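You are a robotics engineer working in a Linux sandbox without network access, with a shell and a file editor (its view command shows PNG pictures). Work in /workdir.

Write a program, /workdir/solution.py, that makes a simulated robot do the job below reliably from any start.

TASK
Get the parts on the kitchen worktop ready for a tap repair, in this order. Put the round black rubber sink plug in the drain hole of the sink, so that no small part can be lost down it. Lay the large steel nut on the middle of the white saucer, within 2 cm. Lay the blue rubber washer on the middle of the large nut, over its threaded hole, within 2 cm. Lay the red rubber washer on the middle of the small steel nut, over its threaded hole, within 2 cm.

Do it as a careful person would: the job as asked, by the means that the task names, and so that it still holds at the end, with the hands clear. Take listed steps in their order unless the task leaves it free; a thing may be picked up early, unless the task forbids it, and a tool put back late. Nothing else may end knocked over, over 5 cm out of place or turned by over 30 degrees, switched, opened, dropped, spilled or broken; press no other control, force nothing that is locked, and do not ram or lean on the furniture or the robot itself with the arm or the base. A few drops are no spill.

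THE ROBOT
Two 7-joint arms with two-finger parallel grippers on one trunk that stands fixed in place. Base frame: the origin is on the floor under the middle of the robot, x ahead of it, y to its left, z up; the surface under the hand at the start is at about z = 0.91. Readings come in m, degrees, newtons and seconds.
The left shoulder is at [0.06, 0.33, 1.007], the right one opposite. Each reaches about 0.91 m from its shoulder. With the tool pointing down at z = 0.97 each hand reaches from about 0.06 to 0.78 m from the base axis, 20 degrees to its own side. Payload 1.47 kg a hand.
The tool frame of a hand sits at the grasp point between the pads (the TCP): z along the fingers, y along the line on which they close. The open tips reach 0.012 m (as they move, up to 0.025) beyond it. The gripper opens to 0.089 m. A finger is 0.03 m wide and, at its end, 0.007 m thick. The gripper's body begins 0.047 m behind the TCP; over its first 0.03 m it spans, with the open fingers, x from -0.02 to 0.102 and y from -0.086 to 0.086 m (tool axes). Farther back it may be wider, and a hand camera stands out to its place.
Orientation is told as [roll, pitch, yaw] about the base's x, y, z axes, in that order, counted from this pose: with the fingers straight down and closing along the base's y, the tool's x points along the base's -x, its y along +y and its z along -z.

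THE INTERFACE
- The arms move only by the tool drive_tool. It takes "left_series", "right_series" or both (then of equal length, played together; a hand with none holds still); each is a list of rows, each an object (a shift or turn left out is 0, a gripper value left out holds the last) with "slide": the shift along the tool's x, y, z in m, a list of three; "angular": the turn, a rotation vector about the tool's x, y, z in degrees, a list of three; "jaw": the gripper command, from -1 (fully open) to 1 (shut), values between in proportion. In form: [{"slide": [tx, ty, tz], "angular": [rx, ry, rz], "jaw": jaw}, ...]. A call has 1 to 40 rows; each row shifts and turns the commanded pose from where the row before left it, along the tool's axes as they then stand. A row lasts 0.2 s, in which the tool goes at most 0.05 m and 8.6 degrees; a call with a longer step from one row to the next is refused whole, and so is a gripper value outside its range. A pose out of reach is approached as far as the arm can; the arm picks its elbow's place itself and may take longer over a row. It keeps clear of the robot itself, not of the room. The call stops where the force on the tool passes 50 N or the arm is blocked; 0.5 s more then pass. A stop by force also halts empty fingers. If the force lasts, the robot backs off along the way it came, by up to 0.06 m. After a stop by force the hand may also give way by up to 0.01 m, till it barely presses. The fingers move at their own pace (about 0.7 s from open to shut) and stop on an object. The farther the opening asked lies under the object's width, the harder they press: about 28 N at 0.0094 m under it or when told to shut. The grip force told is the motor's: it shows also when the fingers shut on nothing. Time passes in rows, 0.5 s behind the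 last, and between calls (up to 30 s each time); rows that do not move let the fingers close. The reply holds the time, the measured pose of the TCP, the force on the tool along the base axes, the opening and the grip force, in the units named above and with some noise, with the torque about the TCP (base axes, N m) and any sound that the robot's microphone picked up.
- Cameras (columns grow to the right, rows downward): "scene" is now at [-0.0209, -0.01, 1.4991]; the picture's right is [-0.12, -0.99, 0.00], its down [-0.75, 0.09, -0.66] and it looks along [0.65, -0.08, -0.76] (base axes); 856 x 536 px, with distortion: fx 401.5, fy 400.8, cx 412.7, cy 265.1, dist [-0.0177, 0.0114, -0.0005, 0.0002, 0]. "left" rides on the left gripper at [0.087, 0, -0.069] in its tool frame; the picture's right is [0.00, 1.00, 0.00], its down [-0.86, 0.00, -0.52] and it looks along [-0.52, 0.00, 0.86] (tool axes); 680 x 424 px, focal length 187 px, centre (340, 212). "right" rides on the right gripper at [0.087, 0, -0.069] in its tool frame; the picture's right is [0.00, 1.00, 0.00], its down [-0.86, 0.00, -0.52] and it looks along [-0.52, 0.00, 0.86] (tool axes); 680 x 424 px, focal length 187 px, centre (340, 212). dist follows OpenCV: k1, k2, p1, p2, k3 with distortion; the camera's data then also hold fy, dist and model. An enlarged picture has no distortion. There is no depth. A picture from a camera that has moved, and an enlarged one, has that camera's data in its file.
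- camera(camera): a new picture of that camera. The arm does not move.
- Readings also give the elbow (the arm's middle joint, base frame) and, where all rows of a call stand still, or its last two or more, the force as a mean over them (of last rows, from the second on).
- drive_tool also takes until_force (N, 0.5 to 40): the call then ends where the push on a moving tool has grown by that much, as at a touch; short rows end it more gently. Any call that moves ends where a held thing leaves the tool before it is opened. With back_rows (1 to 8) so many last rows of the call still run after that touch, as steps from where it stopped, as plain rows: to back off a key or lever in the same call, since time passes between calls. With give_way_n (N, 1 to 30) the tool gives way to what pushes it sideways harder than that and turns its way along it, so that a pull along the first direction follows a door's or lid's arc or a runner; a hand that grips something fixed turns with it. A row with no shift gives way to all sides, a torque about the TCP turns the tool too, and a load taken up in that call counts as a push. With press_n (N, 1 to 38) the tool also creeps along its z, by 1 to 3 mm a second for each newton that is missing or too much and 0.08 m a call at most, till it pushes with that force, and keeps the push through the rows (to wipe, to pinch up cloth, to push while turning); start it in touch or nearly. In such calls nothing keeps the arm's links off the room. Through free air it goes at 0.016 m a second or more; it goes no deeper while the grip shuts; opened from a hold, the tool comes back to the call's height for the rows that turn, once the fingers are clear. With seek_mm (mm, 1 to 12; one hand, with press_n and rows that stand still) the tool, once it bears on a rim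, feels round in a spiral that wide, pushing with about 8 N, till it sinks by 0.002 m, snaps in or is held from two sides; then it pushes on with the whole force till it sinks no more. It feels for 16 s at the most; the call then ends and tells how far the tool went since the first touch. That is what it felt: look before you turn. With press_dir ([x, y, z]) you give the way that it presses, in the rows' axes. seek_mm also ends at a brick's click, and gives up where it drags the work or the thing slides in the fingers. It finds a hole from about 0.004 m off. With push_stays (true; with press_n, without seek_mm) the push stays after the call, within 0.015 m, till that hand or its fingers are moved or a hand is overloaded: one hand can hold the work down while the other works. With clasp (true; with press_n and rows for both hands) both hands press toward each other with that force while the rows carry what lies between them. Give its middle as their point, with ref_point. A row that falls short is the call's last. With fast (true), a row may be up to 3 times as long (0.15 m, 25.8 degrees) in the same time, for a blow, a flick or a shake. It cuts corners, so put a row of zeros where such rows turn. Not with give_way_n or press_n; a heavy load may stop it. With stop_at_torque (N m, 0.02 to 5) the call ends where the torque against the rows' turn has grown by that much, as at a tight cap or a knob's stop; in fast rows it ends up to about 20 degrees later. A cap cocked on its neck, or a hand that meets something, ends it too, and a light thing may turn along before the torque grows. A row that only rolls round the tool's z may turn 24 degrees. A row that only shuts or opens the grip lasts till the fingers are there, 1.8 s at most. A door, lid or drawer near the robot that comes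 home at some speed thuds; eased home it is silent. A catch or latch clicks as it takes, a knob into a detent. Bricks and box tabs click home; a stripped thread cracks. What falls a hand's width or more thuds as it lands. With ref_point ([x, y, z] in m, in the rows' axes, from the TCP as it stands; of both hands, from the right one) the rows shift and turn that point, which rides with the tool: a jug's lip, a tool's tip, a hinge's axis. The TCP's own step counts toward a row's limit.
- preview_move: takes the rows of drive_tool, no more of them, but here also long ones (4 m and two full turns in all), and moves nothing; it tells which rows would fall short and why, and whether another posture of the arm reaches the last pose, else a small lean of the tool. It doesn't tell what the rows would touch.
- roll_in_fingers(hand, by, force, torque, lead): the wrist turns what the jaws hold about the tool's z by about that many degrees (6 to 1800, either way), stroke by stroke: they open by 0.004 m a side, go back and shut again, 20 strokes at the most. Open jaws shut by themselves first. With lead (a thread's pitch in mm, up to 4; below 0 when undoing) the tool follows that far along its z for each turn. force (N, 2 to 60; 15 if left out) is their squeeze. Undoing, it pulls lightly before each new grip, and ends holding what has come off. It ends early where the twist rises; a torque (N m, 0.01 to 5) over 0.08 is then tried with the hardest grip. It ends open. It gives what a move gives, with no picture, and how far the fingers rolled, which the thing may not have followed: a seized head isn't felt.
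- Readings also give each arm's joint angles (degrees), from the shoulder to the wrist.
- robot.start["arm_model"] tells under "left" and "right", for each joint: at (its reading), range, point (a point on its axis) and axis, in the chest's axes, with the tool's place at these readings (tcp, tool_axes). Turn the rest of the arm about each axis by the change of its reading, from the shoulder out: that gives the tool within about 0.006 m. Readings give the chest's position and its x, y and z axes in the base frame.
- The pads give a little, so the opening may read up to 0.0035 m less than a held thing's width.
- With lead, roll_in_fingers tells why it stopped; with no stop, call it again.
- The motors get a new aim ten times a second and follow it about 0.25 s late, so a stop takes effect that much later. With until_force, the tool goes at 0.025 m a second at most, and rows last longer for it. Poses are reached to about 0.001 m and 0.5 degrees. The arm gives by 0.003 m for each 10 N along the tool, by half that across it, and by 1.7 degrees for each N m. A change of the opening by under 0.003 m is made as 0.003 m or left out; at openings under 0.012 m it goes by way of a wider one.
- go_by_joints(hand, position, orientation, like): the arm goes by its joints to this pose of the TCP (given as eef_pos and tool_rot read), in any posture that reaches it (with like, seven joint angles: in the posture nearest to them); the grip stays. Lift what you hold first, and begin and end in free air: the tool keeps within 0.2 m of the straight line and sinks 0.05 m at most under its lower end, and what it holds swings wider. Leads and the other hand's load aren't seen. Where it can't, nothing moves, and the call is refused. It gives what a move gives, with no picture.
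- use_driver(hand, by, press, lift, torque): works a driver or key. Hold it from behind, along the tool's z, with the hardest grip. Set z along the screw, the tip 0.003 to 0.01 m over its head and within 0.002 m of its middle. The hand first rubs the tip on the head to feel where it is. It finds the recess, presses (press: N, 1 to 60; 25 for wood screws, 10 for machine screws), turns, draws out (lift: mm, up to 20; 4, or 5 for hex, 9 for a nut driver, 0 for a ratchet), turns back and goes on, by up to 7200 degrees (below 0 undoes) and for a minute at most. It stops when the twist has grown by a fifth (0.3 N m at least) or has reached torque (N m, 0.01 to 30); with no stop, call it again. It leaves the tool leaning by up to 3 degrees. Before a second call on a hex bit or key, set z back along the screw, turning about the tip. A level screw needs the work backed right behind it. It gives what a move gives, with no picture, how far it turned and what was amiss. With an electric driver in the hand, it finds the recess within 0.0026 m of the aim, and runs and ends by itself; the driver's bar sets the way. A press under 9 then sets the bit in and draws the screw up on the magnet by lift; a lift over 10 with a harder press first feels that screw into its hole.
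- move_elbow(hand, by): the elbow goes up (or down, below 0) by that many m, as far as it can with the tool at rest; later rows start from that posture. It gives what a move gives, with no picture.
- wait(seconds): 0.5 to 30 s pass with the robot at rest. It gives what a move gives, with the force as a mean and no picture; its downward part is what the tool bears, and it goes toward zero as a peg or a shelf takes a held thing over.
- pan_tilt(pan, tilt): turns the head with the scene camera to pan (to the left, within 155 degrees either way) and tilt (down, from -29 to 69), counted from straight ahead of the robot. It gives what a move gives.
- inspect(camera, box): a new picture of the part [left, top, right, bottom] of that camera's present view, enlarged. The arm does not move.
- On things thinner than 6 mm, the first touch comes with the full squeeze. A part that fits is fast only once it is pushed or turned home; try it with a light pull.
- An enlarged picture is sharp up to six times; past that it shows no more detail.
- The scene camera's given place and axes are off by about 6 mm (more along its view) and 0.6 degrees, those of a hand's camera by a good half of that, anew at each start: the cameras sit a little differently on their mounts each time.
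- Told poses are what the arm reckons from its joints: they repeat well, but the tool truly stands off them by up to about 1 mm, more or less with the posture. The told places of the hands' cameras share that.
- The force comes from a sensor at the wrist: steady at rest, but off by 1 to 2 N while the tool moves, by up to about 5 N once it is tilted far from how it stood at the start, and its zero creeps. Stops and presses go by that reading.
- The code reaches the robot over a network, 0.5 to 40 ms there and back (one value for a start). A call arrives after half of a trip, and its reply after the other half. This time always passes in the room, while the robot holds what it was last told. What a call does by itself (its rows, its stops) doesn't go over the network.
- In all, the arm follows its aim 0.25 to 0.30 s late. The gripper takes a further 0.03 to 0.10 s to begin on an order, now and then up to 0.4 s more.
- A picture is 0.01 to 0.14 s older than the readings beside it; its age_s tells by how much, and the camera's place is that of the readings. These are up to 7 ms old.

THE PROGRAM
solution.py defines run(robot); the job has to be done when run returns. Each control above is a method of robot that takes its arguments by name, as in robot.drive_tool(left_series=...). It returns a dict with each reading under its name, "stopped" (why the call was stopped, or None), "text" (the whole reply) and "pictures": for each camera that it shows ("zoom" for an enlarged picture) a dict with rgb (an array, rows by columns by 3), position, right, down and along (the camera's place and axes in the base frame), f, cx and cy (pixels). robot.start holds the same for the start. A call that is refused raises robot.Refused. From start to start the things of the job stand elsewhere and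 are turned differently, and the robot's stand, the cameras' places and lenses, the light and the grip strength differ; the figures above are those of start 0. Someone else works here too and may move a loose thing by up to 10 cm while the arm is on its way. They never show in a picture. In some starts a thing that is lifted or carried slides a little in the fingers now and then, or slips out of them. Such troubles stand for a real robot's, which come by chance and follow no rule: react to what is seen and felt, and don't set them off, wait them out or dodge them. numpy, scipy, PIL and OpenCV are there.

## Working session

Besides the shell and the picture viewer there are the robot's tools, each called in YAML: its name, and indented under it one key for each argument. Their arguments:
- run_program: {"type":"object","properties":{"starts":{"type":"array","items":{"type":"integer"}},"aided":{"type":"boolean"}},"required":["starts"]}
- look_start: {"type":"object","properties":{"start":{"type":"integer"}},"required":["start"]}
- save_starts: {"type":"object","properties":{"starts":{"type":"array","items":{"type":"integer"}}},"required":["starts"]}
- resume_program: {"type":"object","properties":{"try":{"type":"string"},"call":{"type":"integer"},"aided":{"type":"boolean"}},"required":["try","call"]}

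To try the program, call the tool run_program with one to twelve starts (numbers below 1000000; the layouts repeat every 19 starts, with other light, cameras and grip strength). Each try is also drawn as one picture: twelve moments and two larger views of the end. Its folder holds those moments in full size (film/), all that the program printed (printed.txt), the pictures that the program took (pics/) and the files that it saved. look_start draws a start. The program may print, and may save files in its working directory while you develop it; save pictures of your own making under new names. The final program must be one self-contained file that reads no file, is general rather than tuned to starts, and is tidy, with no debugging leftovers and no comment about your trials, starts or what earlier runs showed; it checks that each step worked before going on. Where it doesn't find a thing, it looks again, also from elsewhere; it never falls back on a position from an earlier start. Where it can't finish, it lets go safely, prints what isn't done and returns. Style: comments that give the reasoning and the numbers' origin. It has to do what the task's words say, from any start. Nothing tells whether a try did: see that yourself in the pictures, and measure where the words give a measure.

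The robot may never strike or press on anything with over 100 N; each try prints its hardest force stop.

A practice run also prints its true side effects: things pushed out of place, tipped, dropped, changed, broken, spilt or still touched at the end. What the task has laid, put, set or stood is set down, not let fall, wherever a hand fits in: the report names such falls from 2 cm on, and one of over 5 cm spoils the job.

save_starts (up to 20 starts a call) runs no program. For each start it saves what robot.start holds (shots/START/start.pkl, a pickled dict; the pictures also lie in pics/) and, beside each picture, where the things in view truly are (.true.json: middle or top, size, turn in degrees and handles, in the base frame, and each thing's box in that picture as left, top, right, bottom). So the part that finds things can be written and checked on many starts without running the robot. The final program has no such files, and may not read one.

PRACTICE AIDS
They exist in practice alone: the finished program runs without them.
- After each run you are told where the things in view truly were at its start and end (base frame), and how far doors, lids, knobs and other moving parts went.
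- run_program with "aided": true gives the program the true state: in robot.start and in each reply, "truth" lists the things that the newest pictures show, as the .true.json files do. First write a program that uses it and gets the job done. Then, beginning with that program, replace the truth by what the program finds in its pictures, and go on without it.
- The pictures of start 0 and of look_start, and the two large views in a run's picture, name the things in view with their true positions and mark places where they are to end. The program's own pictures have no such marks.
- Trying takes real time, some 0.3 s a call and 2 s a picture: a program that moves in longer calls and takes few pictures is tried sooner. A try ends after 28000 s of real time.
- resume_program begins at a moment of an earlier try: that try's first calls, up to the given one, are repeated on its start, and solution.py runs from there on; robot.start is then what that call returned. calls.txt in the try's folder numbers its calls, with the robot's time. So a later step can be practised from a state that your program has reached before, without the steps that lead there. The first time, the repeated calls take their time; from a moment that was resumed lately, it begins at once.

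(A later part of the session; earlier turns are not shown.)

```bash
cd /workdir && cat src/30_hand.py src/40_things.py
```

```text
# --------------------------------------------------------------------------------------------------
# Moving a hand
# --------------------------------------------------------------------------------------------------

TOOL_AT_REST = np.diag([-1.0, 1.0, -1.0])       # the tool's axes at roll, pitch and yaw zero
BRISK, GENTLE, CREEP = 0.028, 0.01, 0.003       # strides of a row; 0.03 is the longest turn allowed
TOUCH = 2.5                                     # N, just over the force sensor's error in motion
BUMP = 10                                       # N, over its error with the tool tilted far as well
CAREFUL_ROOM = 0.02                             # with less room, a leg goes slowly and feels for a bump


class Hand:
    """One arm and its gripper. The readings are shared with the other hand and kept up to date."""

    def __init__(self, robot, readings, name, kitchen):
        self.robot, self.readings, self.name, self.kitchen = robot, readings, name, kitchen
        self.side = 1 if name == "left" else -1
        self.arm = Arm(readings["arm_model"][name], readings["chest position"], self.side)
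        self.other = None
        self.aim = self.pose                    # the commanded pose, from which rows count
        self.way_in = None                      # the corners of its last long way
        self.parked = False
        self.asked = FULL_OPENING
        self.camera_error = np.zeros(3), 0.0    # and how well the fingers' outline bore it out
        self.load = np.zeros((0, 4))            # balls round a held thing, in the tool's axes

    def reading(self, what):
        return np.array(self.readings[f"{self.name}_{what}"], float)

    @property
    def position(self):
        return self.reading("eef_pos")

    @property
    def axes(self):
        return Rotation.from_euler("xyz", self.reading("tool_rot") * DEG).as_matrix() @ TOOL_AT_REST

    @property
    def pose(self):
        x, y, z = self.axes.T
        return np.array([*self.position, np.arctan2(y[0], -y[1]), np.arctan2(x[2], -z[2]), -np.arcsin(y[2])])

    @property
    def joints(self):
        return self.reading("joint angles") * DEG

    @property
    def opening(self):
        return float(self.reading("width"))

    @property
    def holding(self):
        """Empty fingers reach the opening that was asked; the least squeeze used is 0.004."""
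        return self.opening > self.asked + 0.0015

    def balls(self):
        centres, radii, _ = self.arm.balls(self.joints[None], finger_balls(self.opening))
        return np.column_stack([centres[0], radii])

    def planner(self, opening=None, alone=False):
        fingers = np.vstack([finger_balls(opening or self.opening), self.load])
        return Planner(self.kitchen, self.arm, self.joints, self.pose, fingers,
                       () if alone else self.other.balls())

    def drive(self, rows, **options):
        """Play the rows, 40 to a call, and return why they were stopped, or None."""
        self.parked = False
        for first in range(0, len(rows), 40):
            reply = self.robot.drive_tool(**{f"{self.name}_series": rows[first:first + 40]}, **options)
            self.readings.update(reply)
            if reply["stopped"]:
                return reply["stopped"]
        return None

    def set_opening(self, opening):
        if opening != self.asked:
            self.asked = opening
            self.drive([{"jaw": 1 - 2 * opening / FULL_OPENING}])

    def glide(self, goal, step, **options):
        """Go straight to a pose, turning the shorter way, and return why it stopped, or None."""
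        start = goal - between(self.aim, goal)
        poses = subdivide(np.array([[start, goal]]), step)[0]
        axes = tool_axes(poses)
        slides = np.einsum("nij,ni->nj", axes[:-1], np.diff(poses[:, :3], axis=0))
        turns = Rotation.from_matrix(axes[:-1].swapaxes(1, 2) @ axes[1:]).as_rotvec() / DEG
        rows = []
        for slide, turn in zip(slides, turns):
            parts = int(np.linalg.norm(turn) / 8.5) + 1
            rows += parts * [{"slide": (slide / parts).tolist(), "angular": (turn / parts).tolist()}]
        stopped = self.drive(rows, **options)
        # After a stop the robot counts from the place on the line that the tool got to.
        line = np.linspace(start, goal, 400)
        self.aim = line[stride(between(line, self.pose)).argmin() if stopped else -1]
        return stopped

    def go(self, goal, careful=True):
        """Go straight to a pose through free air; back off and complain if something is in the way."""
        start, held = self.aim, self.holding
        stopped = self.glide(goal, GENTLE, until_force=BUMP) if careful else self.glide(goal, BRISK)
        if stopped and not (held and not self.holding):
            back = between(self.aim, start)
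            self.glide(self.aim + back * min(1, 0.02 / (stride(back) + 1e-6)), GENTLE)
        # Taking over a share of a small miss keeps the rows' rounding from adding up.
        miss = between(self.aim, self.pose)
        self.aim = self.aim + miss * (0.3 if stride(miss) < 0.004 else 1)
        if held and not self.holding:
            raise Setback("it slipped out of the fingers")
        if stopped:
            raise Setback(f"the {self.name} hand was {stopped}")
        if stride(miss) > 0.01:
            raise Setback(f"the {self.name} hand fell short of its aim")

    def feel_down(self, depth, force=TOUCH):
        """Sink by up to this depth, and tell whether something was touched."""
        return self.glide(shifted(self.aim, -depth * UP), CREEP, until_force=force) is not None

    def travel(self, options, merits):
        """Go to the first pose of the best option that a way leads to, and return its index."""
        planner = self.planner()
        merits = np.array(merits, float)
        for _ in range(4):
            if merits.max() == -np.inf:
                break
            best = merits.argmax()
            corners = planner.route(options[best, 0], self.way_in, low=self.holding)
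            if corners is not None:
                if stride(corners[-1] - corners[0]) > 0.08:
                    self.way_in = corners
                for corner, room in planner.legs(corners):
                    self.go(corner, careful=room < CAREFUL_ROOM)
                return best
            # Options much like this one would be shut off in the same way.
            goals = planner.unwound(options[:, 0])
            merits[stride(goals - goals[best]) < 0.08] = -np.inf
        raise NoWay(f"no clear way for the {self.name} hand")

    def park(self):
        """Draw the hand back to its own side, with the wrist unwound and the elbow up."""
        if self.parked:
            return
        options = np.array([[[x, self.side * y, z, turn * DEG, 0, 0]] for x in (0.22, 0.28, 0.34)
                            for y in (0.12, 0.2, 0.28, 0.36, 0.44, 0.52) for z in (1.02, 1.1)
                            for turn in range(-120, 121, 40)])
        room = self.planner().rate(options)
        aside = self.side * options[:, 0, 1] - options[:, 0, 0]
        self.travel(options, merit(room, 0.02 * aside - 0.002 * np.abs(options[:, 0, 3])))
        if abs(self.joints[2]) < 90 * DEG:
            self.readings.update(self.robot.move_elbow(hand=self.name, by=0.1))
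        self.parked = True


def merit(room, liking, least=LEAST_ROOM):
    """Rank options by their room plus a liking, in metres of room that it is worth."""
    return np.where(room >= least, room + liking, -np.inf)


# --------------------------------------------------------------------------------------------------
# The loose things and how they are held. Sizes were measured in enlarged pictures.
# --------------------------------------------------------------------------------------------------

@dataclass(frozen=True)
class Grasp:
    width: float        # of the part between the fingers
    opening: float      # of the fingers on their way down
    squeeze: float      # how much under the width they are asked to shut: 8 N on rubber, 28 N on steel
    ledge: float        # height of what the open fingertips come down on
    gap: float          # by which the fingertips rise again; off a thin ring they would ride over it
    slant: float        # by how much the edge of a tilted fingertip may rise where it holds
    tilts: tuple        # degrees
    rolls: tuple = (0,)


@dataclass(frozen=True)
class Kind:
    name: str
    radius: float
    height: float
    seat: float = 0.0   # height at which a thing laid on it rests
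    sides: int = 0      # 0 if it is round
    grasp: Grasp = None


@dataclass
class Sighting:
    foot: np.ndarray    # the middle of its underside
    turn: float = 0.0   # heading that a flat of a nut faces


# The plug is taken by its knob, which allows the steep tilts that get under and behind the tap.
PLUG = Kind("sink plug", 0.027, 0.026,
            grasp=Grasp(0.015, 0.028, 0.009, 0.007, 0, 0.008, tuple(range(-35, 66, 10)), (-25, 0, 25)))
LARGE_NUT = Kind("large nut", 0.0145, 0.013, 0.013, 6, Grasp(0.025, 0.041, 0.009, 0, 0.004, 0.004, (0, 10, 20, 30)))
BLUE_WASHER = Kind("blue washer", 0.0175, 0.003, grasp=Grasp(0.0342, 0.048, 0.0036, 0, 0, 0.0015, (0, 8, 16)))
RED_WASHER = Kind("red washer", 0.012, 0.003, grasp=Grasp(0.0228, 0.037, 0.0036, 0, 0, 0.0015, (0, 8, 16)))
SMALL_NUT = Kind("small nut", 0.009, 0.008, 0.008, 6)
SAUCER = Kind("saucer", 0.06, 0.018, 0.0045)
KEY_TAG = Kind("key tag", 0.016, 0.003)         # not part of the job, but fingers must miss it
DRAIN = Kind("drain", 0.04, 0.0)

LOOSE = (PLUG, SAUCER, LARGE_NUT, SMALL_NUT, BLUE_WASHER, RED_WASHER, KEY_TAG)
STEPS = ((PLUG, DRAIN), (LARGE_NUT, SAUCER), (BLUE_WASHER, LARGE_NUT), (RED_WASHER, SMALL_NUT))

FEEL = 0.005            # the last stretch, which is made straight down and by touch
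HOVER = 0.036           # from here the hand's camera has the thing in the middle of its picture
HEADINGS = np.arange(0, 360, 15)


def all_stances(headings, tilts, rolls=(0,), shares=(0,)):
    """Ways to hold a thing: rows of heading, tilt, roll, and where along the pads it sits (-1 to 1)."""
    return np.stack(np.meshgrid(headings, tilts, rolls, shares), -1).reshape(-1, 4) * (DEG, DEG, DEG, 1)


def upright(tilt):
    """The axis of a held thing, in the tool's axes; the pads square it up, whatever the roll."""
    return np.stack([np.sin(tilt), 0 * tilt, -np.cos(tilt)], -1)


def foot_in_tool(kind, stances):
    """Where the foot of a well-held thing is, in the tool's axes.

    A tilted fingertip has one corner lowest; the thing has to be near enough to that corner
    for the pad to reach down its side. Of two rolled fingers, one comes down before the other.
    """
    grasp, (_, tilt, roll, share) = kind.grasp, stances.T
    way, rise = np.where(tilt < 0, -1, 1), np.abs(np.tan(tilt)) + 1e-6
    first, last = -grasp.slant * rise, np.minimum(FINGER_WIDTH * np.cos(tilt), grasp.slant / rise)
    ahead = (way * (first + last) + share * (last - first)) / 2
    below = grasp.ledge + grasp.gap + (grasp.opening / 2 + FINGER_TIP) * np.abs(np.sin(roll))
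    return np.stack([ahead * np.cos(tilt) - below * np.sin(tilt) - way * FINGER_WIDTH / 2, 0 * tilt,
                     ahead * np.sin(tilt) + below * np.cos(tilt) + tip_length(grasp.width)], -1)


def approaches(kind, foot, stances, held=None):
    """For each stance: the pose to hover at, halfway, where feeling begins, and with the thing at foot."""
    held = foot_in_tool(kind, stances) if held is None else held
    poses = np.column_stack([np.tile(foot, (len(stances), 1)), stances[:, :3]])
    axes = tool_axes(poses)
    gripped = 0.75 * kind.height                # the height at which rolled fingers straddle it
    poses[:, :3] += gripped * UP - np.einsum("nij,nj->ni", axes, held + gripped * upright(stances[:, 1]))
    near = shifted(poses, FEEL * UP)
    # Back out along the fingers, but rise enough to travel even when they lie nearly flat.
    back = -HOVER * axes[..., 2]
    back[:, 2] = np.maximum(back[:, 2], 0.024)
    return np.stack([shifted(near, back), shifted(near, back / 2), near, poses], 1)


def squared(kind, sighting, stances):
    """The stances turned by as little as it takes for the pads to meet two flats of a nut."""
    stances = np.array(stances)
    if kind.sides:
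        pitch = 2 * np.pi / kind.sides
        stances[..., 0] -= (stances[..., 0] - sighting.turn) % pitch - pitch / 2
    return stances


def finger_room(poses, opening, neighbours):
    """Room between the fingertips and (kind, sighting) pairs; those are seen closely, so it counts triple."""
    axes = tool_axes(poses)
    tips = poses[:, :3] + tip_length(opening) * axes[..., 2]
    room = np.full(len(poses), AMPLE_ROOM)
    for kind, sighting in neighbours:
        offset = (sighting.foot - tips) * (1, 1, 0)
        across = np.abs((offset * axes[..., 1]).sum(1))
        along = np.sqrt(np.maximum((offset ** 2).sum(1) - across ** 2, 0))
        outer = opening / 2 + FINGER_TIP + 0.4 * kind.height
        distance = np.hypot(np.maximum(along - FINGER_WIDTH / 2, 0), np.maximum(across - outer, 0))
        room = np.minimum(room, LEAST_ROOM + 3 * (distance - kind.radius))
    return room
```

```bash
cd /workdir && cat src/50_vision.py src/60_job.py
```

```text
# --------------------------------------------------------------------------------------------------
# Seeing. Steel mirrors its surroundings and the worktop glares, so brightness says little. Things
# are found by their outlines instead: by how well the edges in a picture run along them.
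# --------------------------------------------------------------------------------------------------

def project(picture, points):
    """Columns and rows at which a picture shows points; far outside it for those behind the camera."""
    offset = points - np.array(picture["position"])
    depth = np.maximum(offset @ picture["along"], 1e-6)
    x, y = (np.clip(offset @ picture[axis] / depth, -9, 9) for axis in ("right", "down"))
    k1, k2, p1, p2, k3 = picture.get("dist", np.zeros(5))
    r2 = np.minimum(x * x + y * y, 2)
    radial = 1 + r2 * (k1 + r2 * (k2 + r2 * k3))
    x, y = (x * radial + 2 * p1 * x * y + p2 * (r2 + 2 * x * x),
            y * radial + 2 * p2 * x * y + p1 * (r2 + 2 * y * y))
    return picture["cx"] + picture["f"] * x, picture["cy"] + picture.get("fy", picture["f"]) * y


def edge_field(image, seen=True):
    """Edges as complex numbers: twice the angle of the colour gradient, so that light on dark
    equals dark on light, and a length that nears 1 where the gradient stands out of the grain."""
    image = cv2.GaussianBlur(np.sqrt(image.astype(np.float32) + 4), (0, 0), 0.8)
    gradient = cv2.Sobel(image, -1, 1, 0) + 1j * cv2.Sobel(image, -1, 0, 1)
    energy = (np.abs(gradient) ** 2).sum(2)
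    seen = np.broadcast_to(seen, energy.shape)
    grain = 6 * np.median(energy[seen]) if seen.any() else 0
    # Weighing against the strongest edge close by keeps the ridge of a strong edge narrow.
    return seen * (gradient ** 2).sum(2) / (0.8 * energy + 0.2 * cv2.dilate(energy, np.ones((5, 5))) + grain + 0.1)


def camera_error(picture, position, axes, opening):
    """How far a hand's camera sits from its told place, in the tool's axes, and how well that fits.

    The fingers are in every picture at a known place, so the camera is shifted till their edges
    lie on the edges seen. What its tilt adds is nearly the same for a thing just past the fingers.
    """
    half, tip, inner = FINGER_WIDTH / 2, tip_length(opening), opening / 2
    outer = inner + 0.0058
    outline = np.array([(half, outer, tip - 0.016), (half, outer, tip), (half, inner, tip),
                        (-half, inner, tip), (-half, inner, tip - 0.036)])
    starts, ends = (np.vstack([part, part * (1, -1, 1)]) for part in (outline[:-1], outline[1:]))
    share = np.linspace(0.1, 0.9, 9)[:, None, None]
    points = position + (starts + share * (ends - starts)) @ axes.T
    u, v = project(picture, position + np.array([starts, ends]) @ axes.T)
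    across = -np.exp(2j * np.arctan2(v[1] - v[0], u[1] - u[0]))
    edges = edge_field(picture["rgb"])
    error = np.zeros(3)
    for step, count in ((0.0007, 14), (0.0002, 5)):
        steps = np.arange(-count, count + 1) * step
        errors = error + np.stack(np.meshgrid(steps, steps, steps), -1).reshape(-1, 3)
        u, v = project(picture, points - (errors @ axes.T)[:, None, None])
        fits = (ndimage.map_coordinates(edges, (v, u), order=1) / across).real.mean((1, 2))
        error = errors[fits.argmax()]
    return error, fits.max()


class Plan:
    """A picture laid flat on a level square: rows run along x, columns along y."""

    def __init__(self, picture, middle, reach, cell):
        self.middle, self.cell, self.count = middle, cell, int(np.ceil(reach / cell))
        steps = np.arange(-self.count, self.count + 1) * cell
        points = middle + np.stack(np.meshgrid(steps, steps, [0], indexing="ij"), -1)[:, :, 0]
        u, v = project(picture, points)
        image = picture["rgb"]
        pixels = cell * picture["f"] / np.linalg.norm(middle - picture["position"])
        if pixels > 1.3:
            image = cv2.GaussianBlur(image, (0, 0), 0.4 * pixels)
        self.image = cv2.remap(image.astype(np.float32), u.astype(np.float32), v.astype(np.float32),
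                               cv2.INTER_LINEAR, borderMode=cv2.BORDER_REPLICATE)
        self.seen = (u > 3) & (u < image.shape[1] - 4) & (v > 3) & (v < image.shape[0] - 4)
        self.edges = edge_field(self.image, self.seen)

    def fit(self, polygons):
        """For every cell, the length of these outlines (corners in x, y), put there, that edges bear out."""
        half = int(max(np.abs(corners).max() for corners in polygons) / self.cell) + 2
        stencil = np.zeros((2 * half + 1, 2 * half + 1), complex)
        for corners in polygons:
            for a, b in zip(corners, corners[1:]):
                length = np.linalg.norm(b - a)
                count = int(2 * length / self.cell) + 1
                cells = half + (a + (np.arange(count)[:, None] + 0.5) / count * (b - a)) / self.cell
                across = -np.exp(2j * np.arctan2(*(b - a))) * length / count
                low = np.floor(cells).astype(int)
                for corner in np.ndindex(2, 2):
                    np.add.at(stencil, tuple((low + corner).T), across * np.abs(1 - (cells - low) - corner).prod(1))
        return sum(cv2.filter2D(part(self.edges).astype(np.float32), -1, part(stencil), borderType=cv2.BORDER_CONSTANT)
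                   for part in (np.real, np.imag))

    def peak(self, scores, reach):
        """The place of the best score within reach of the middle, to a fraction of a cell, and that score."""
        offsets = np.abs(np.arange(-self.count, self.count + 1)) * self.cell
        inside = np.maximum.outer(offsets, offsets) <= reach
        row, column = np.unravel_index(np.where(inside, scores, -np.inf).argmax(), scores.shape)
        around = scores[row - 1:row + 2, column - 1:column + 2]
        fraction = ndimage.center_of_mass(np.maximum(around - around.mean(), 1e-9))
        cell = np.array([row, column]) + fraction - 1 - self.count
        return self.middle + np.append(cell * self.cell, 0), scores[row, column]


def rectangle(x0, x1, y0, y1):
    return np.array([(x0, y0), (x1, y0), (x1, y1), (x0, y1), (x0, y0)])


def spot_sink(pictures, around, reach, cell):
    """The drain's x and y, from the outlines of the sheet and the basin, and the length borne out."""
    plans = [Plan(picture, np.append(around, SHEET_Z), reach + 0.52, cell) for picture in pictures]
    place, length = plans[0].peak(sum(plan.fit([rectangle(*SHEET), rectangle(*BASIN)]) for plan in plans), reach)
    return place[:2], length


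# --------------------------------------------------------------------------------------------------
# The job
# --------------------------------------------------------------------------------------------------

PATCHES = (             # patches of 0.3 m that cover the counter, the likeliest first; from the drain
    (-0.13, -0.65), (-0.13, -0.92), (0.07, -0.37), (0.2, -0.25), (0.14, -0.68),
    (0.2, -0.44), (-0.15, -0.35), (0.0, 0.0), (-0.13, -1.15),
)
PATCH_REACH = 0.17
DRAINER = (0.02, -0.27)
FREE_SPOTS = [(x, y) for x in (-0.14, -0.06) for y in (-0.26, -0.34, -0.42, -0.58, -0.66, -0.74, -0.82)]
ATTEMPTS = 6            # for one step
PLUG_PUSH = 12          # N, with which the plug is pressed on to the drain

Hold = namedtuple("Hold", "hand kind tilt foot")    # the foot is in the tool's axes


class Job:
    def __init__(self, robot):
        self.robot = robot
        self.readings = dict(robot.start)
        self.known = {}         # kind: its latest sighting
        self.lost = {}          # kind: where it was last
        self.mistaken = []      # (kind, foot) that a close look did not bear out
        self.done = []
        self.hands = []
        self.held = None        # a Hold while something is in the fingers

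    # Seeing ---------------------------------------------------------------------------------------

    def take(self, camera):
        return self.robot.camera(camera=camera)["pictures"][camera]

    def enlarge(self, camera, view, point, reach):
        """An enlarged picture of what lies within reach of the point in the camera's present view."""
        rows, columns = self.robot.start["pictures"][camera]["rgb"].shape[:2]
        u, v = project(view, point + reach * np.array([(1, 0, 0), (-1, 0, 0), (0, 1, 0), (0, -1, 0), (0, 0, 0)]))
        share = np.clip(max(np.ptp(u) / columns, np.ptp(v) / rows), 1 / 6, 1)
        left = np.clip((u.min() + u.max() - share * columns) / 2, 0, (1 - share) * columns)
        top = np.clip((v.min() + v.max() - share * rows) / 2, 0, (1 - share) * rows)
        box = [int(edge) for edge in (left, top, left + share * columns, top + share * rows)]
        return self.robot.inspect(camera=camera, box=box)["pictures"]["zoom"]

    def hand_view(self, hand, point, reach):
        first = self.robot.start["pictures"][hand.name]
        x, y, z = hand.axes.T
        cos, sin = np.cos(CAMERA_SQUINT), np.sin(CAMERA_SQUINT)
        view = {**first, "position": hand.position + hand.axes @ CAMERA_IN_TOOL,
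                "right": y, "down": -cos * x - sin * z, "along": cos * z - sin * x}
        picture = self.enlarge(hand.name, view, point, reach)
        if reach < 0.1 and not hand.holding:
            hand.camera_error = max(hand.camera_error, camera_error(picture, hand.position, hand.axes, hand.opening),
                                    key=lambda pair: pair[1])
        return {**picture, "position": picture["position"] + hand.axes @ hand.camera_error[0]}

    def turn_head(self, point):
        x, y, z = point - self.robot.start["pictures"]["scene"]["position"]
        self.robot.pan_tilt(pan=float(np.arctan2(y, x) / DEG), tilt=float(min(np.arctan2(-z, np.hypot(x, y)) / DEG, 69)))
        return self.take("scene")

    def head_view(self, point, reach):
        """An enlarged picture from the head, which turns only if the point is far off its axis."""
        offset = point - self.scene["position"]
        if offset @ self.scene["along"] < np.cos(20 * DEG) * np.linalg.norm(offset):
            self.scene = self.turn_head(point)
        return self.enlarge("scene", self.scene, point, reach)

    def go_and_see(self, point, swing=0.0):
        """Take a hand to where its camera has the point in sight, swung round it from straight behind."""
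        poses = np.array([[*point, heading * DEG, tilt * DEG, 0] for heading in range(0, 360, 20)
                          for tilt in (0, 20, 40, 55)] * 2)
        axes = tool_axes(poses)
        # The line of sight passes 20 degrees above the fingers, through the free half of the picture.
        sight = axes @ (-np.sin(10 * DEG), 0, np.cos(10 * DEG))
        eyes = point - np.repeat((0.3, 0.22), len(poses) // 2)[:, None] * sight
        poses[:, :3] = eyes - axes @ CAMERA_IN_TOOL
        rim = [point + 0.025 * np.array(side) for side in ((1, 0, 0), (-1, 0, 0), (0, 1, 0), (0, -1, 0))]
        clear = np.mean([self.kitchen.in_sight(eyes, place) for place in rim], axis=0)
        merits = []
        for hand in self.hands:
            x, y, _ = point - hand.arm.shoulder
            liking = 0.05 * clear + 0.008 * np.cos(poses[:, 3] - np.arctan2(y, x) - swing) - 0.005 * poses[:, 4]
            merits.append(merit(hand.planner(alone=True).rate(poses[:, None]), liking - 0.03 * np.hypot(x, y) - 0.012 * hand.parked))
        hand, merits = max(zip(self.hands, merits), key=lambda pair: pair[1].max())
        hand.other.park()
        hand.travel(poses[:, None], merits)
        return hand

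    def on_surface(self, xy):
        return np.array([*xy[:2], self.kitchen.surface(xy)])

    def support(self, kind, xy):
        """Height at which a thing at xy rests: on the counter, or on the saucer or a nut there."""
        height = self.kitchen.surface(xy)
        for other, sighting in self.known.items():
            if other.seat and other is not kind and kind.grasp:
                if np.linalg.norm(sighting.foot[:2] - xy[:2]) < 0.75 * other.radius:
                    height = max(height, sighting.foot[2] + other.seat)
        return height

    def sight(self, picture, kind, around, reach):
        """Look for a resting thing in a picture, and look again at the height it turns out to have."""
        sighting = spot(picture, kind, around, reach)
        if sighting is not None:
            height = self.support(kind, sighting.foot)
            if abs(height - around[2]) > 0.001:
                ray = sighting.foot - picture["position"]
                sighting = spot(picture, kind, sighting.foot + ray * (height - around[2]) / ray[2], 0.012)
        return sighting

    def scan(self, picture, around, reach, kinds):
        """Note those of these things that a picture from afar shows."""
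        body = np.vstack([hand.balls() for hand in self.hands])
        for kind in kinds:
            sighting = self.sight(picture, kind, around, reach)
            if sighting is None or any(k is kind and np.linalg.norm(foot - sighting.foot) < 0.02
                                       for k, foot in self.mistaken):
                continue
            eye = np.array(picture["position"])
            behind = from_line(body[:, :3], eye + 0.04 * picture["along"], sighting.foot) < body[:, 3]
            if not behind.any():
                self.known[kind] = sighting

    def views(self, places, reach):
        """Pictures of these places, from the head first and then from the hands, from several sides."""
        for place in places:
            yield self.head_view(place, reach), place
        for swing in (0, 70, -70):
            for place in places:
                try:
                    yield self.hand_view(self.go_and_see(place, swing * DEG), place, reach), place
                except Setback:
                    continue
            self.mistaken.clear()

    def find(self, kind):
        """The thing's sighting; if there is none, it is searched for, first round where it was last."""
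            places = [self.on_surface(self.kitchen.origin[:2] + patch) for patch in PATCHES]
            if kind in self.lost:
                last = self.on_surface(self.lost[kind])
                places = [last] + sorted(places, key=lambda place: np.linalg.norm(place - last))
            elif kind is PLUG:
                places.sort(key=lambda place: self.kitchen.surface(place) != SHEET_Z)
            for picture, place in self.views(places, PATCH_REACH):
                self.scan(picture, place, PATCH_REACH, [k for k in LOOSE if k not in self.known and k not in self.carried()])
                if kind in self.known:
                    break
            else:
                raise Setback(f"the {kind.name} was not found")
        return self.known[kind]

    def carried(self):
        return [self.held.kind] if self.held else []

    def forget(self, kind, place=None):
        sighting = self.known.pop(kind, None)
        if place is not None or sighting is not None:
            self.lost[kind] = sighting.foot if place is None else place

    def look_closely(self, hand, kind):
        """Renew the sightings of a thing under the hand and of its neighbours; return the picture."""
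        around = self.known[kind].foot
        picture = self.hand_view(hand, around, max(0.05, kind.radius + 0.02))
        sighting = self.sight(picture, kind, around, 0.03)
        if sighting is None:
            sighting = self.sight(self.hand_view(hand, around, 0.2), kind, around, 0.13)
        if sighting is None:
            if kind is not DRAIN:
                self.mistaken.append((kind, around))
                self.forget(kind)
            raise Setback(f"the {kind.name} is not where it was seen")
        self.known[kind] = sighting
        laid = [thing for thing, _ in self.done] + self.carried()
        self.scan(picture, self.on_surface(around), 0.06, [k for k in LOOSE if k is not kind and k not in laid])
        return picture

    # Handling -------------------------------------------------------------------------------------

    def rate(self, planner, kind, foot, stances, held=None):
        """Room of approaches to a place, with the furniture and with the things that lie beside it."""
        options = approaches(kind, foot, stances, held)
        neighbours = [(other, sighting) for other, sighting in self.known.items() if other is not kind
                      and sighting.foot[2] + other.height > foot[2] - 0.002
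                      and np.linalg.norm(sighting.foot[:2] - foot[:2]) > 0.75 * other.radius]
        beside = finger_room(options[:, -1], kind.grasp.opening, neighbours)
        # Brushing past a loose thing is bad, but no reason to give up.
        return np.minimum(planner.rate(options), np.maximum(beside, LEAST_ROOM + 0.001 * np.exp(beside)))

    @staticmethod
    def ease(hand, foot, stances):
        """Liking for headings that keep the wrist unwound, and for few turns of it."""
        x, y, _ = foot - hand.arm.shoulder
        return 0.002 * np.cos(stances[:, 0] - np.arctan2(y, x)) + 0.001 * np.cos(stances[:, 0] - hand.pose[3])

    def grasps(self, hand, kind, seat):
        """Stances in which a hand might take a thing, and their merits."""
        grasp, thing = kind.grasp, self.known[kind]
        planner = hand.planner(grasp.opening, alone=True)
        at_seat = self.rate(planner, kind, seat, all_stances(HEADINGS, grasp.tilts)).reshape(len(grasp.tilts), -1).max(1)

        def judge(stances):
            room = self.rate(planner, kind, thing.foot, stances)
            later = np.interp(stances[:, 1] / DEG, grasp.tilts, at_seat)
            # A grasp that does not fit at the seat costs a stop on the way and a second grasp.
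            cost = np.where(later >= 1.5 * LEAST_ROOM, 0.4 * (AMPLE_ROOM - later), 0.012)
            cost += np.abs(stances[:, 1:]) @ (0.004 if kind is PLUG else 0.08, 0.02, 0.003)
            there = 0.004 * (not hand.parked)
            # The less room there is, the more it alone counts.
            return room, (self.ease(hand, thing.foot, stances) + there - cost) * np.maximum(room / AMPLE_ROOM, 0.2)

        stances = np.unique(squared(kind, thing, all_stances(HEADINGS, grasp.tilts, grasp.rolls)).round(6), axis=0)
        room, liking = judge(stances)
        # In a tight place the room is in a narrow range, which is sought round the best stances so far.
        limits = [(-np.inf, grasp.tilts[end] * DEG, grasp.rolls[end] * DEG, 0.6) for end in (0, -1)]
        for spread in (1, 0.6, 0.3) if kind is PLUG and room.max() > -0.03 else ():
            best = stances[np.argsort(room + liking)[-10:]].repeat(20, axis=0)
            more = RANDOM.normal(best, spread * np.array([0.15, 0.1, 0.1, 0.5]))
            more[:, 1:] = np.clip(more[:, 1:], np.multiply(limits[0][1:], (1, 1, -1)), limits[1][1:])
            stances = np.vstack([stances, more])
            room, liking = np.hstack([(room, liking), judge(more)])
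        return stances, merit(room, liking, TIGHT_ROOM)

    def hover_over(self, kind, seat):
        """Bring open fingers over a thing, till two looks in a row agree; return the hand and its stance."""
        for _ in range(4):
            self.find(kind)
            hand, stances, merits = max(((hand, *self.grasps(hand, kind, seat)) for hand in self.hands),
                                        key=lambda choice: choice[2].max())
            hand.other.park()
            hand.set_opening(kind.grasp.opening)
            stance = stances[[hand.travel(approaches(kind, self.known[kind].foot, stances), merits)]]
            for look in range(3):
                before = self.known[kind].foot
                self.look_closely(hand, kind)
                thing = self.known[kind]
                stance, shift = squared(kind, thing, stance), np.linalg.norm(thing.foot - before)
                if shift > 0.025 or self.rate(hand.planner(), kind, thing.foot, stance)[0] < min(LEAST_ROOM, merits.max()):
                    break
                if look and shift < 0.003:
                    return hand, stance
                hand.go(approaches(kind, thing.foot, stance)[0, 0])
        raise Setback(f"the hand could not be lined up with the {kind.name}")

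    def pick(self, kind, seat):
        grasp = kind.grasp
        hand, stance = self.hover_over(kind, seat)
        hover, _, near, grip = approaches(kind, self.known[kind].foot, stance)[0]
        hand.go(near)
        touched = hand.feel_down(FEEL + grasp.gap + grasp.ledge + 0.005)
        if touched and abs(hand.position[2] + grasp.gap - grip[2]) < 0.0045:
            if grasp.gap:
                hand.go(shifted(hand.aim, grasp.gap * UP))
            hand.set_opening(grasp.width - grasp.squeeze)
            if hand.holding and abs(hand.opening - grasp.width) < 0.005:
                self.take_up(hand, kind, stance)
            else:
                hand.set_opening(grasp.opening)
        hand.go(near)
        hand.go(hover)
        if not self.held:
            raise Setback(f"the fingers missed the {kind.name}")

    def take_up(self, hand, kind, stance):
        """Note that the hand holds the thing, which from now on counts as a part of it."""
        self.held = Hold(hand, kind, stance[0, 1], foot_in_tool(kind, stance)[0])
        self.forget(kind)
        ring = np.array([(np.cos(angle), np.sin(angle), 0) for angle in np.arange(8) * 45 * DEG])
        level = tool_axes(np.array([0, 0, 0, 0, self.held.tilt, 0]))
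        centres = self.held.foot + ((kind.radius - 0.008) * ring + 0.01 * UP) @ level
        hand.load = np.column_stack([centres, np.full(8, 0.008)])

    def carry_to(self, seat, aside):
        """Bring the held thing over a seat; return the stance, or None if this grasp does not fit there."""
        hand, kind, tilt, foot = self.held
        stances = all_stances(np.arange(0, 360, 6), [tilt / DEG])
        options = approaches(kind, seat, stances, foot)
        # Hovering a little short of the seat lets the camera see it past the held thing.
        options[:, 0, :2] -= aside * np.column_stack([np.cos(stances[:, 0]), np.sin(stances[:, 0])])
        planner = hand.planner(kind.grasp.opening, alone=True)
        room = np.minimum(self.rate(planner, kind, seat, stances, foot), planner.rate(options[:, :1]))
        merits = merit(room, self.ease(hand, seat, stances))
        try:
            return stances[[hand.travel(options, merits)]]
        except NoWay:
            return None

    def lower(self, seat, stance, force=TOUCH):
        """Set the held thing down on a seat by touch, let go, and rise to where the camera sees it."""
        hand, kind, _, foot = self.held
        hover, halfway, near, down = approaches(kind, seat, stance, foot)[0]
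        hand.go(halfway)
        hand.go(near)
        touched = hand.feel_down(FEEL + 0.006)
        if touched and hand.holding:
            if force > TOUCH:
                hand.feel_down(0.008, force)
            hand.set_opening(kind.grasp.opening)
            self.known[kind] = Sighting(seat, stance[0, 0] + 90 * DEG)
        if not hand.holding:
            self.let_go()
        hand.go(near)
        hand.go(hover)
        if not touched:
            raise Setback(f"the {kind.name} met nothing where it was to be set down")

    def let_go(self):
        hand, kind, _, _ = self.held
        self.held, hand.load = None, hand.load[:0]
            self.forget(kind, hand.position)

    def set_aside(self, toward):
        """Put the held thing on the free spot nearest to a point, where it is easy to take again."""
        spots = [self.on_surface(self.kitchen.origin[:2] + spot) for spot in FREE_SPOTS]
        for seat in sorted(spots, key=lambda spot: np.linalg.norm(spot - toward)):
            if all(np.linalg.norm(seat - s.foot) > k.radius + 0.05 for k, s in self.known.items()):
                stance = self.carry_to(seat, 0)
                if stance is not None:
                    return self.lower(seat, stance)
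        raise Setback(f"there is no free spot for the {self.held.kind.name}")

    def seat(self, target):
        return self.find(target).foot + target.seat * UP

    def lay(self, kind, target):
        """Try one step. It may end with the thing set aside for a better grasp."""
        self.pick(kind, self.seat(target))
        hand, stance = self.held.hand, None
        for _ in range(6):
            seat, looked = self.seat(target), stance is not None
            if not looked or np.linalg.norm(seat - aim) > 0.012:
                stance, aim, looked = self.carry_to(seat, 0.022), seat, False
                if stance is None:
                    return self.set_aside(seat)
            picture = self.look_closely(hand, target)
            if looked and np.linalg.norm(self.seat(target) - seat) < 0.002:
                break
        else:
            raise Setback(f"the hand could not be lined up with the {target.name}")
        # The thing may have slid in the fingers. Seen in one picture, it and its seat share the camera's error.
        sighting = spot(picture, kind, hand.position + hand.axes @ self.held.foot, 0.015)
        if sighting is not None:
            self.held = self.held._replace(foot=(sighting.foot - hand.position) @ hand.axes)
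        seat = self.seat(target)
        self.lower(seat, stance, PLUG_PUSH if kind is PLUG else TOUCH)
        self.look_closely(hand, kind)
        off = np.linalg.norm(self.known[kind].foot[:2] - seat[:2])
        if off > min(0.008, 0.7 * target.radius):
            raise Setback(f"the {kind.name} lies {off:.3f} m off the middle of the {target.name}")
        self.done.append((kind, target))
        print(f"The {kind.name} is on the {target.name}, {off:.3f} m from its middle.")

    def recover(self):
        """After a setback: set down what is still held, or note that it fell."""
        if self.held and self.held.hand.holding:
            try:
                self.set_aside(self.held.hand.position)
            except Setback as why:
                print(f"Setback: {why}.")
        if self.held and not self.held.hand.holding:
            self.let_go()

    def begin(self):
        self.scene = self.robot.start["pictures"]["scene"]
        self.kitchen = Kitchen(self.locate_sink())
        self.hands = left, right = [Hand(self.robot, self.readings, name, self.kitchen) for name in HANDS]
        left.other, right.other = right, left
        for hand in sorted(self.hands, key=lambda hand: hand.side * hand.position[1]):
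            hand.park()
        self.survey()

    def survey(self):
        """Place the kitchen to a few millimetres from close by, as the hands have to pass near the tap."""
        drainer = self.on_surface(self.kitchen.origin[:2] + DRAINER)
        hand = self.go_and_see(drainer)
        hand.set_opening(PLUG.grasp.opening)
        self.hand_view(hand, hand.position + 0.015 * hand.axes[:, 2], 0.035)
        picture = self.hand_view(hand, drainer, 0.5)
        self.kitchen.origin[:2], length = spot_sink([picture], self.kitchen.origin[:2], 0.03, 0.0015)
        self.known[DRAIN] = Sighting(self.kitchen.origin + DRAIN_Z * UP)
        self.scan(picture, drainer + (0.06, -0.06, 0), 0.2, [PLUG])

    def work(self):
        self.begin()
        for step in STEPS:
            for _ in range(ATTEMPTS):
                try:
                    self.lay(*step)
                except Setback as why:
                    print(f"Setback: {why}.")
                    self.recover()
                if step in self.done:
                    break
            else:
                break
        for hand in self.hands:
            hand.park()


def run(robot):
    job = Job(robot)
    job.work()
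    for kind, target in STEPS:
        if (kind, target) not in job.done:
            print(f"Not done: the {kind.name} is not on the {target.name}.")
```

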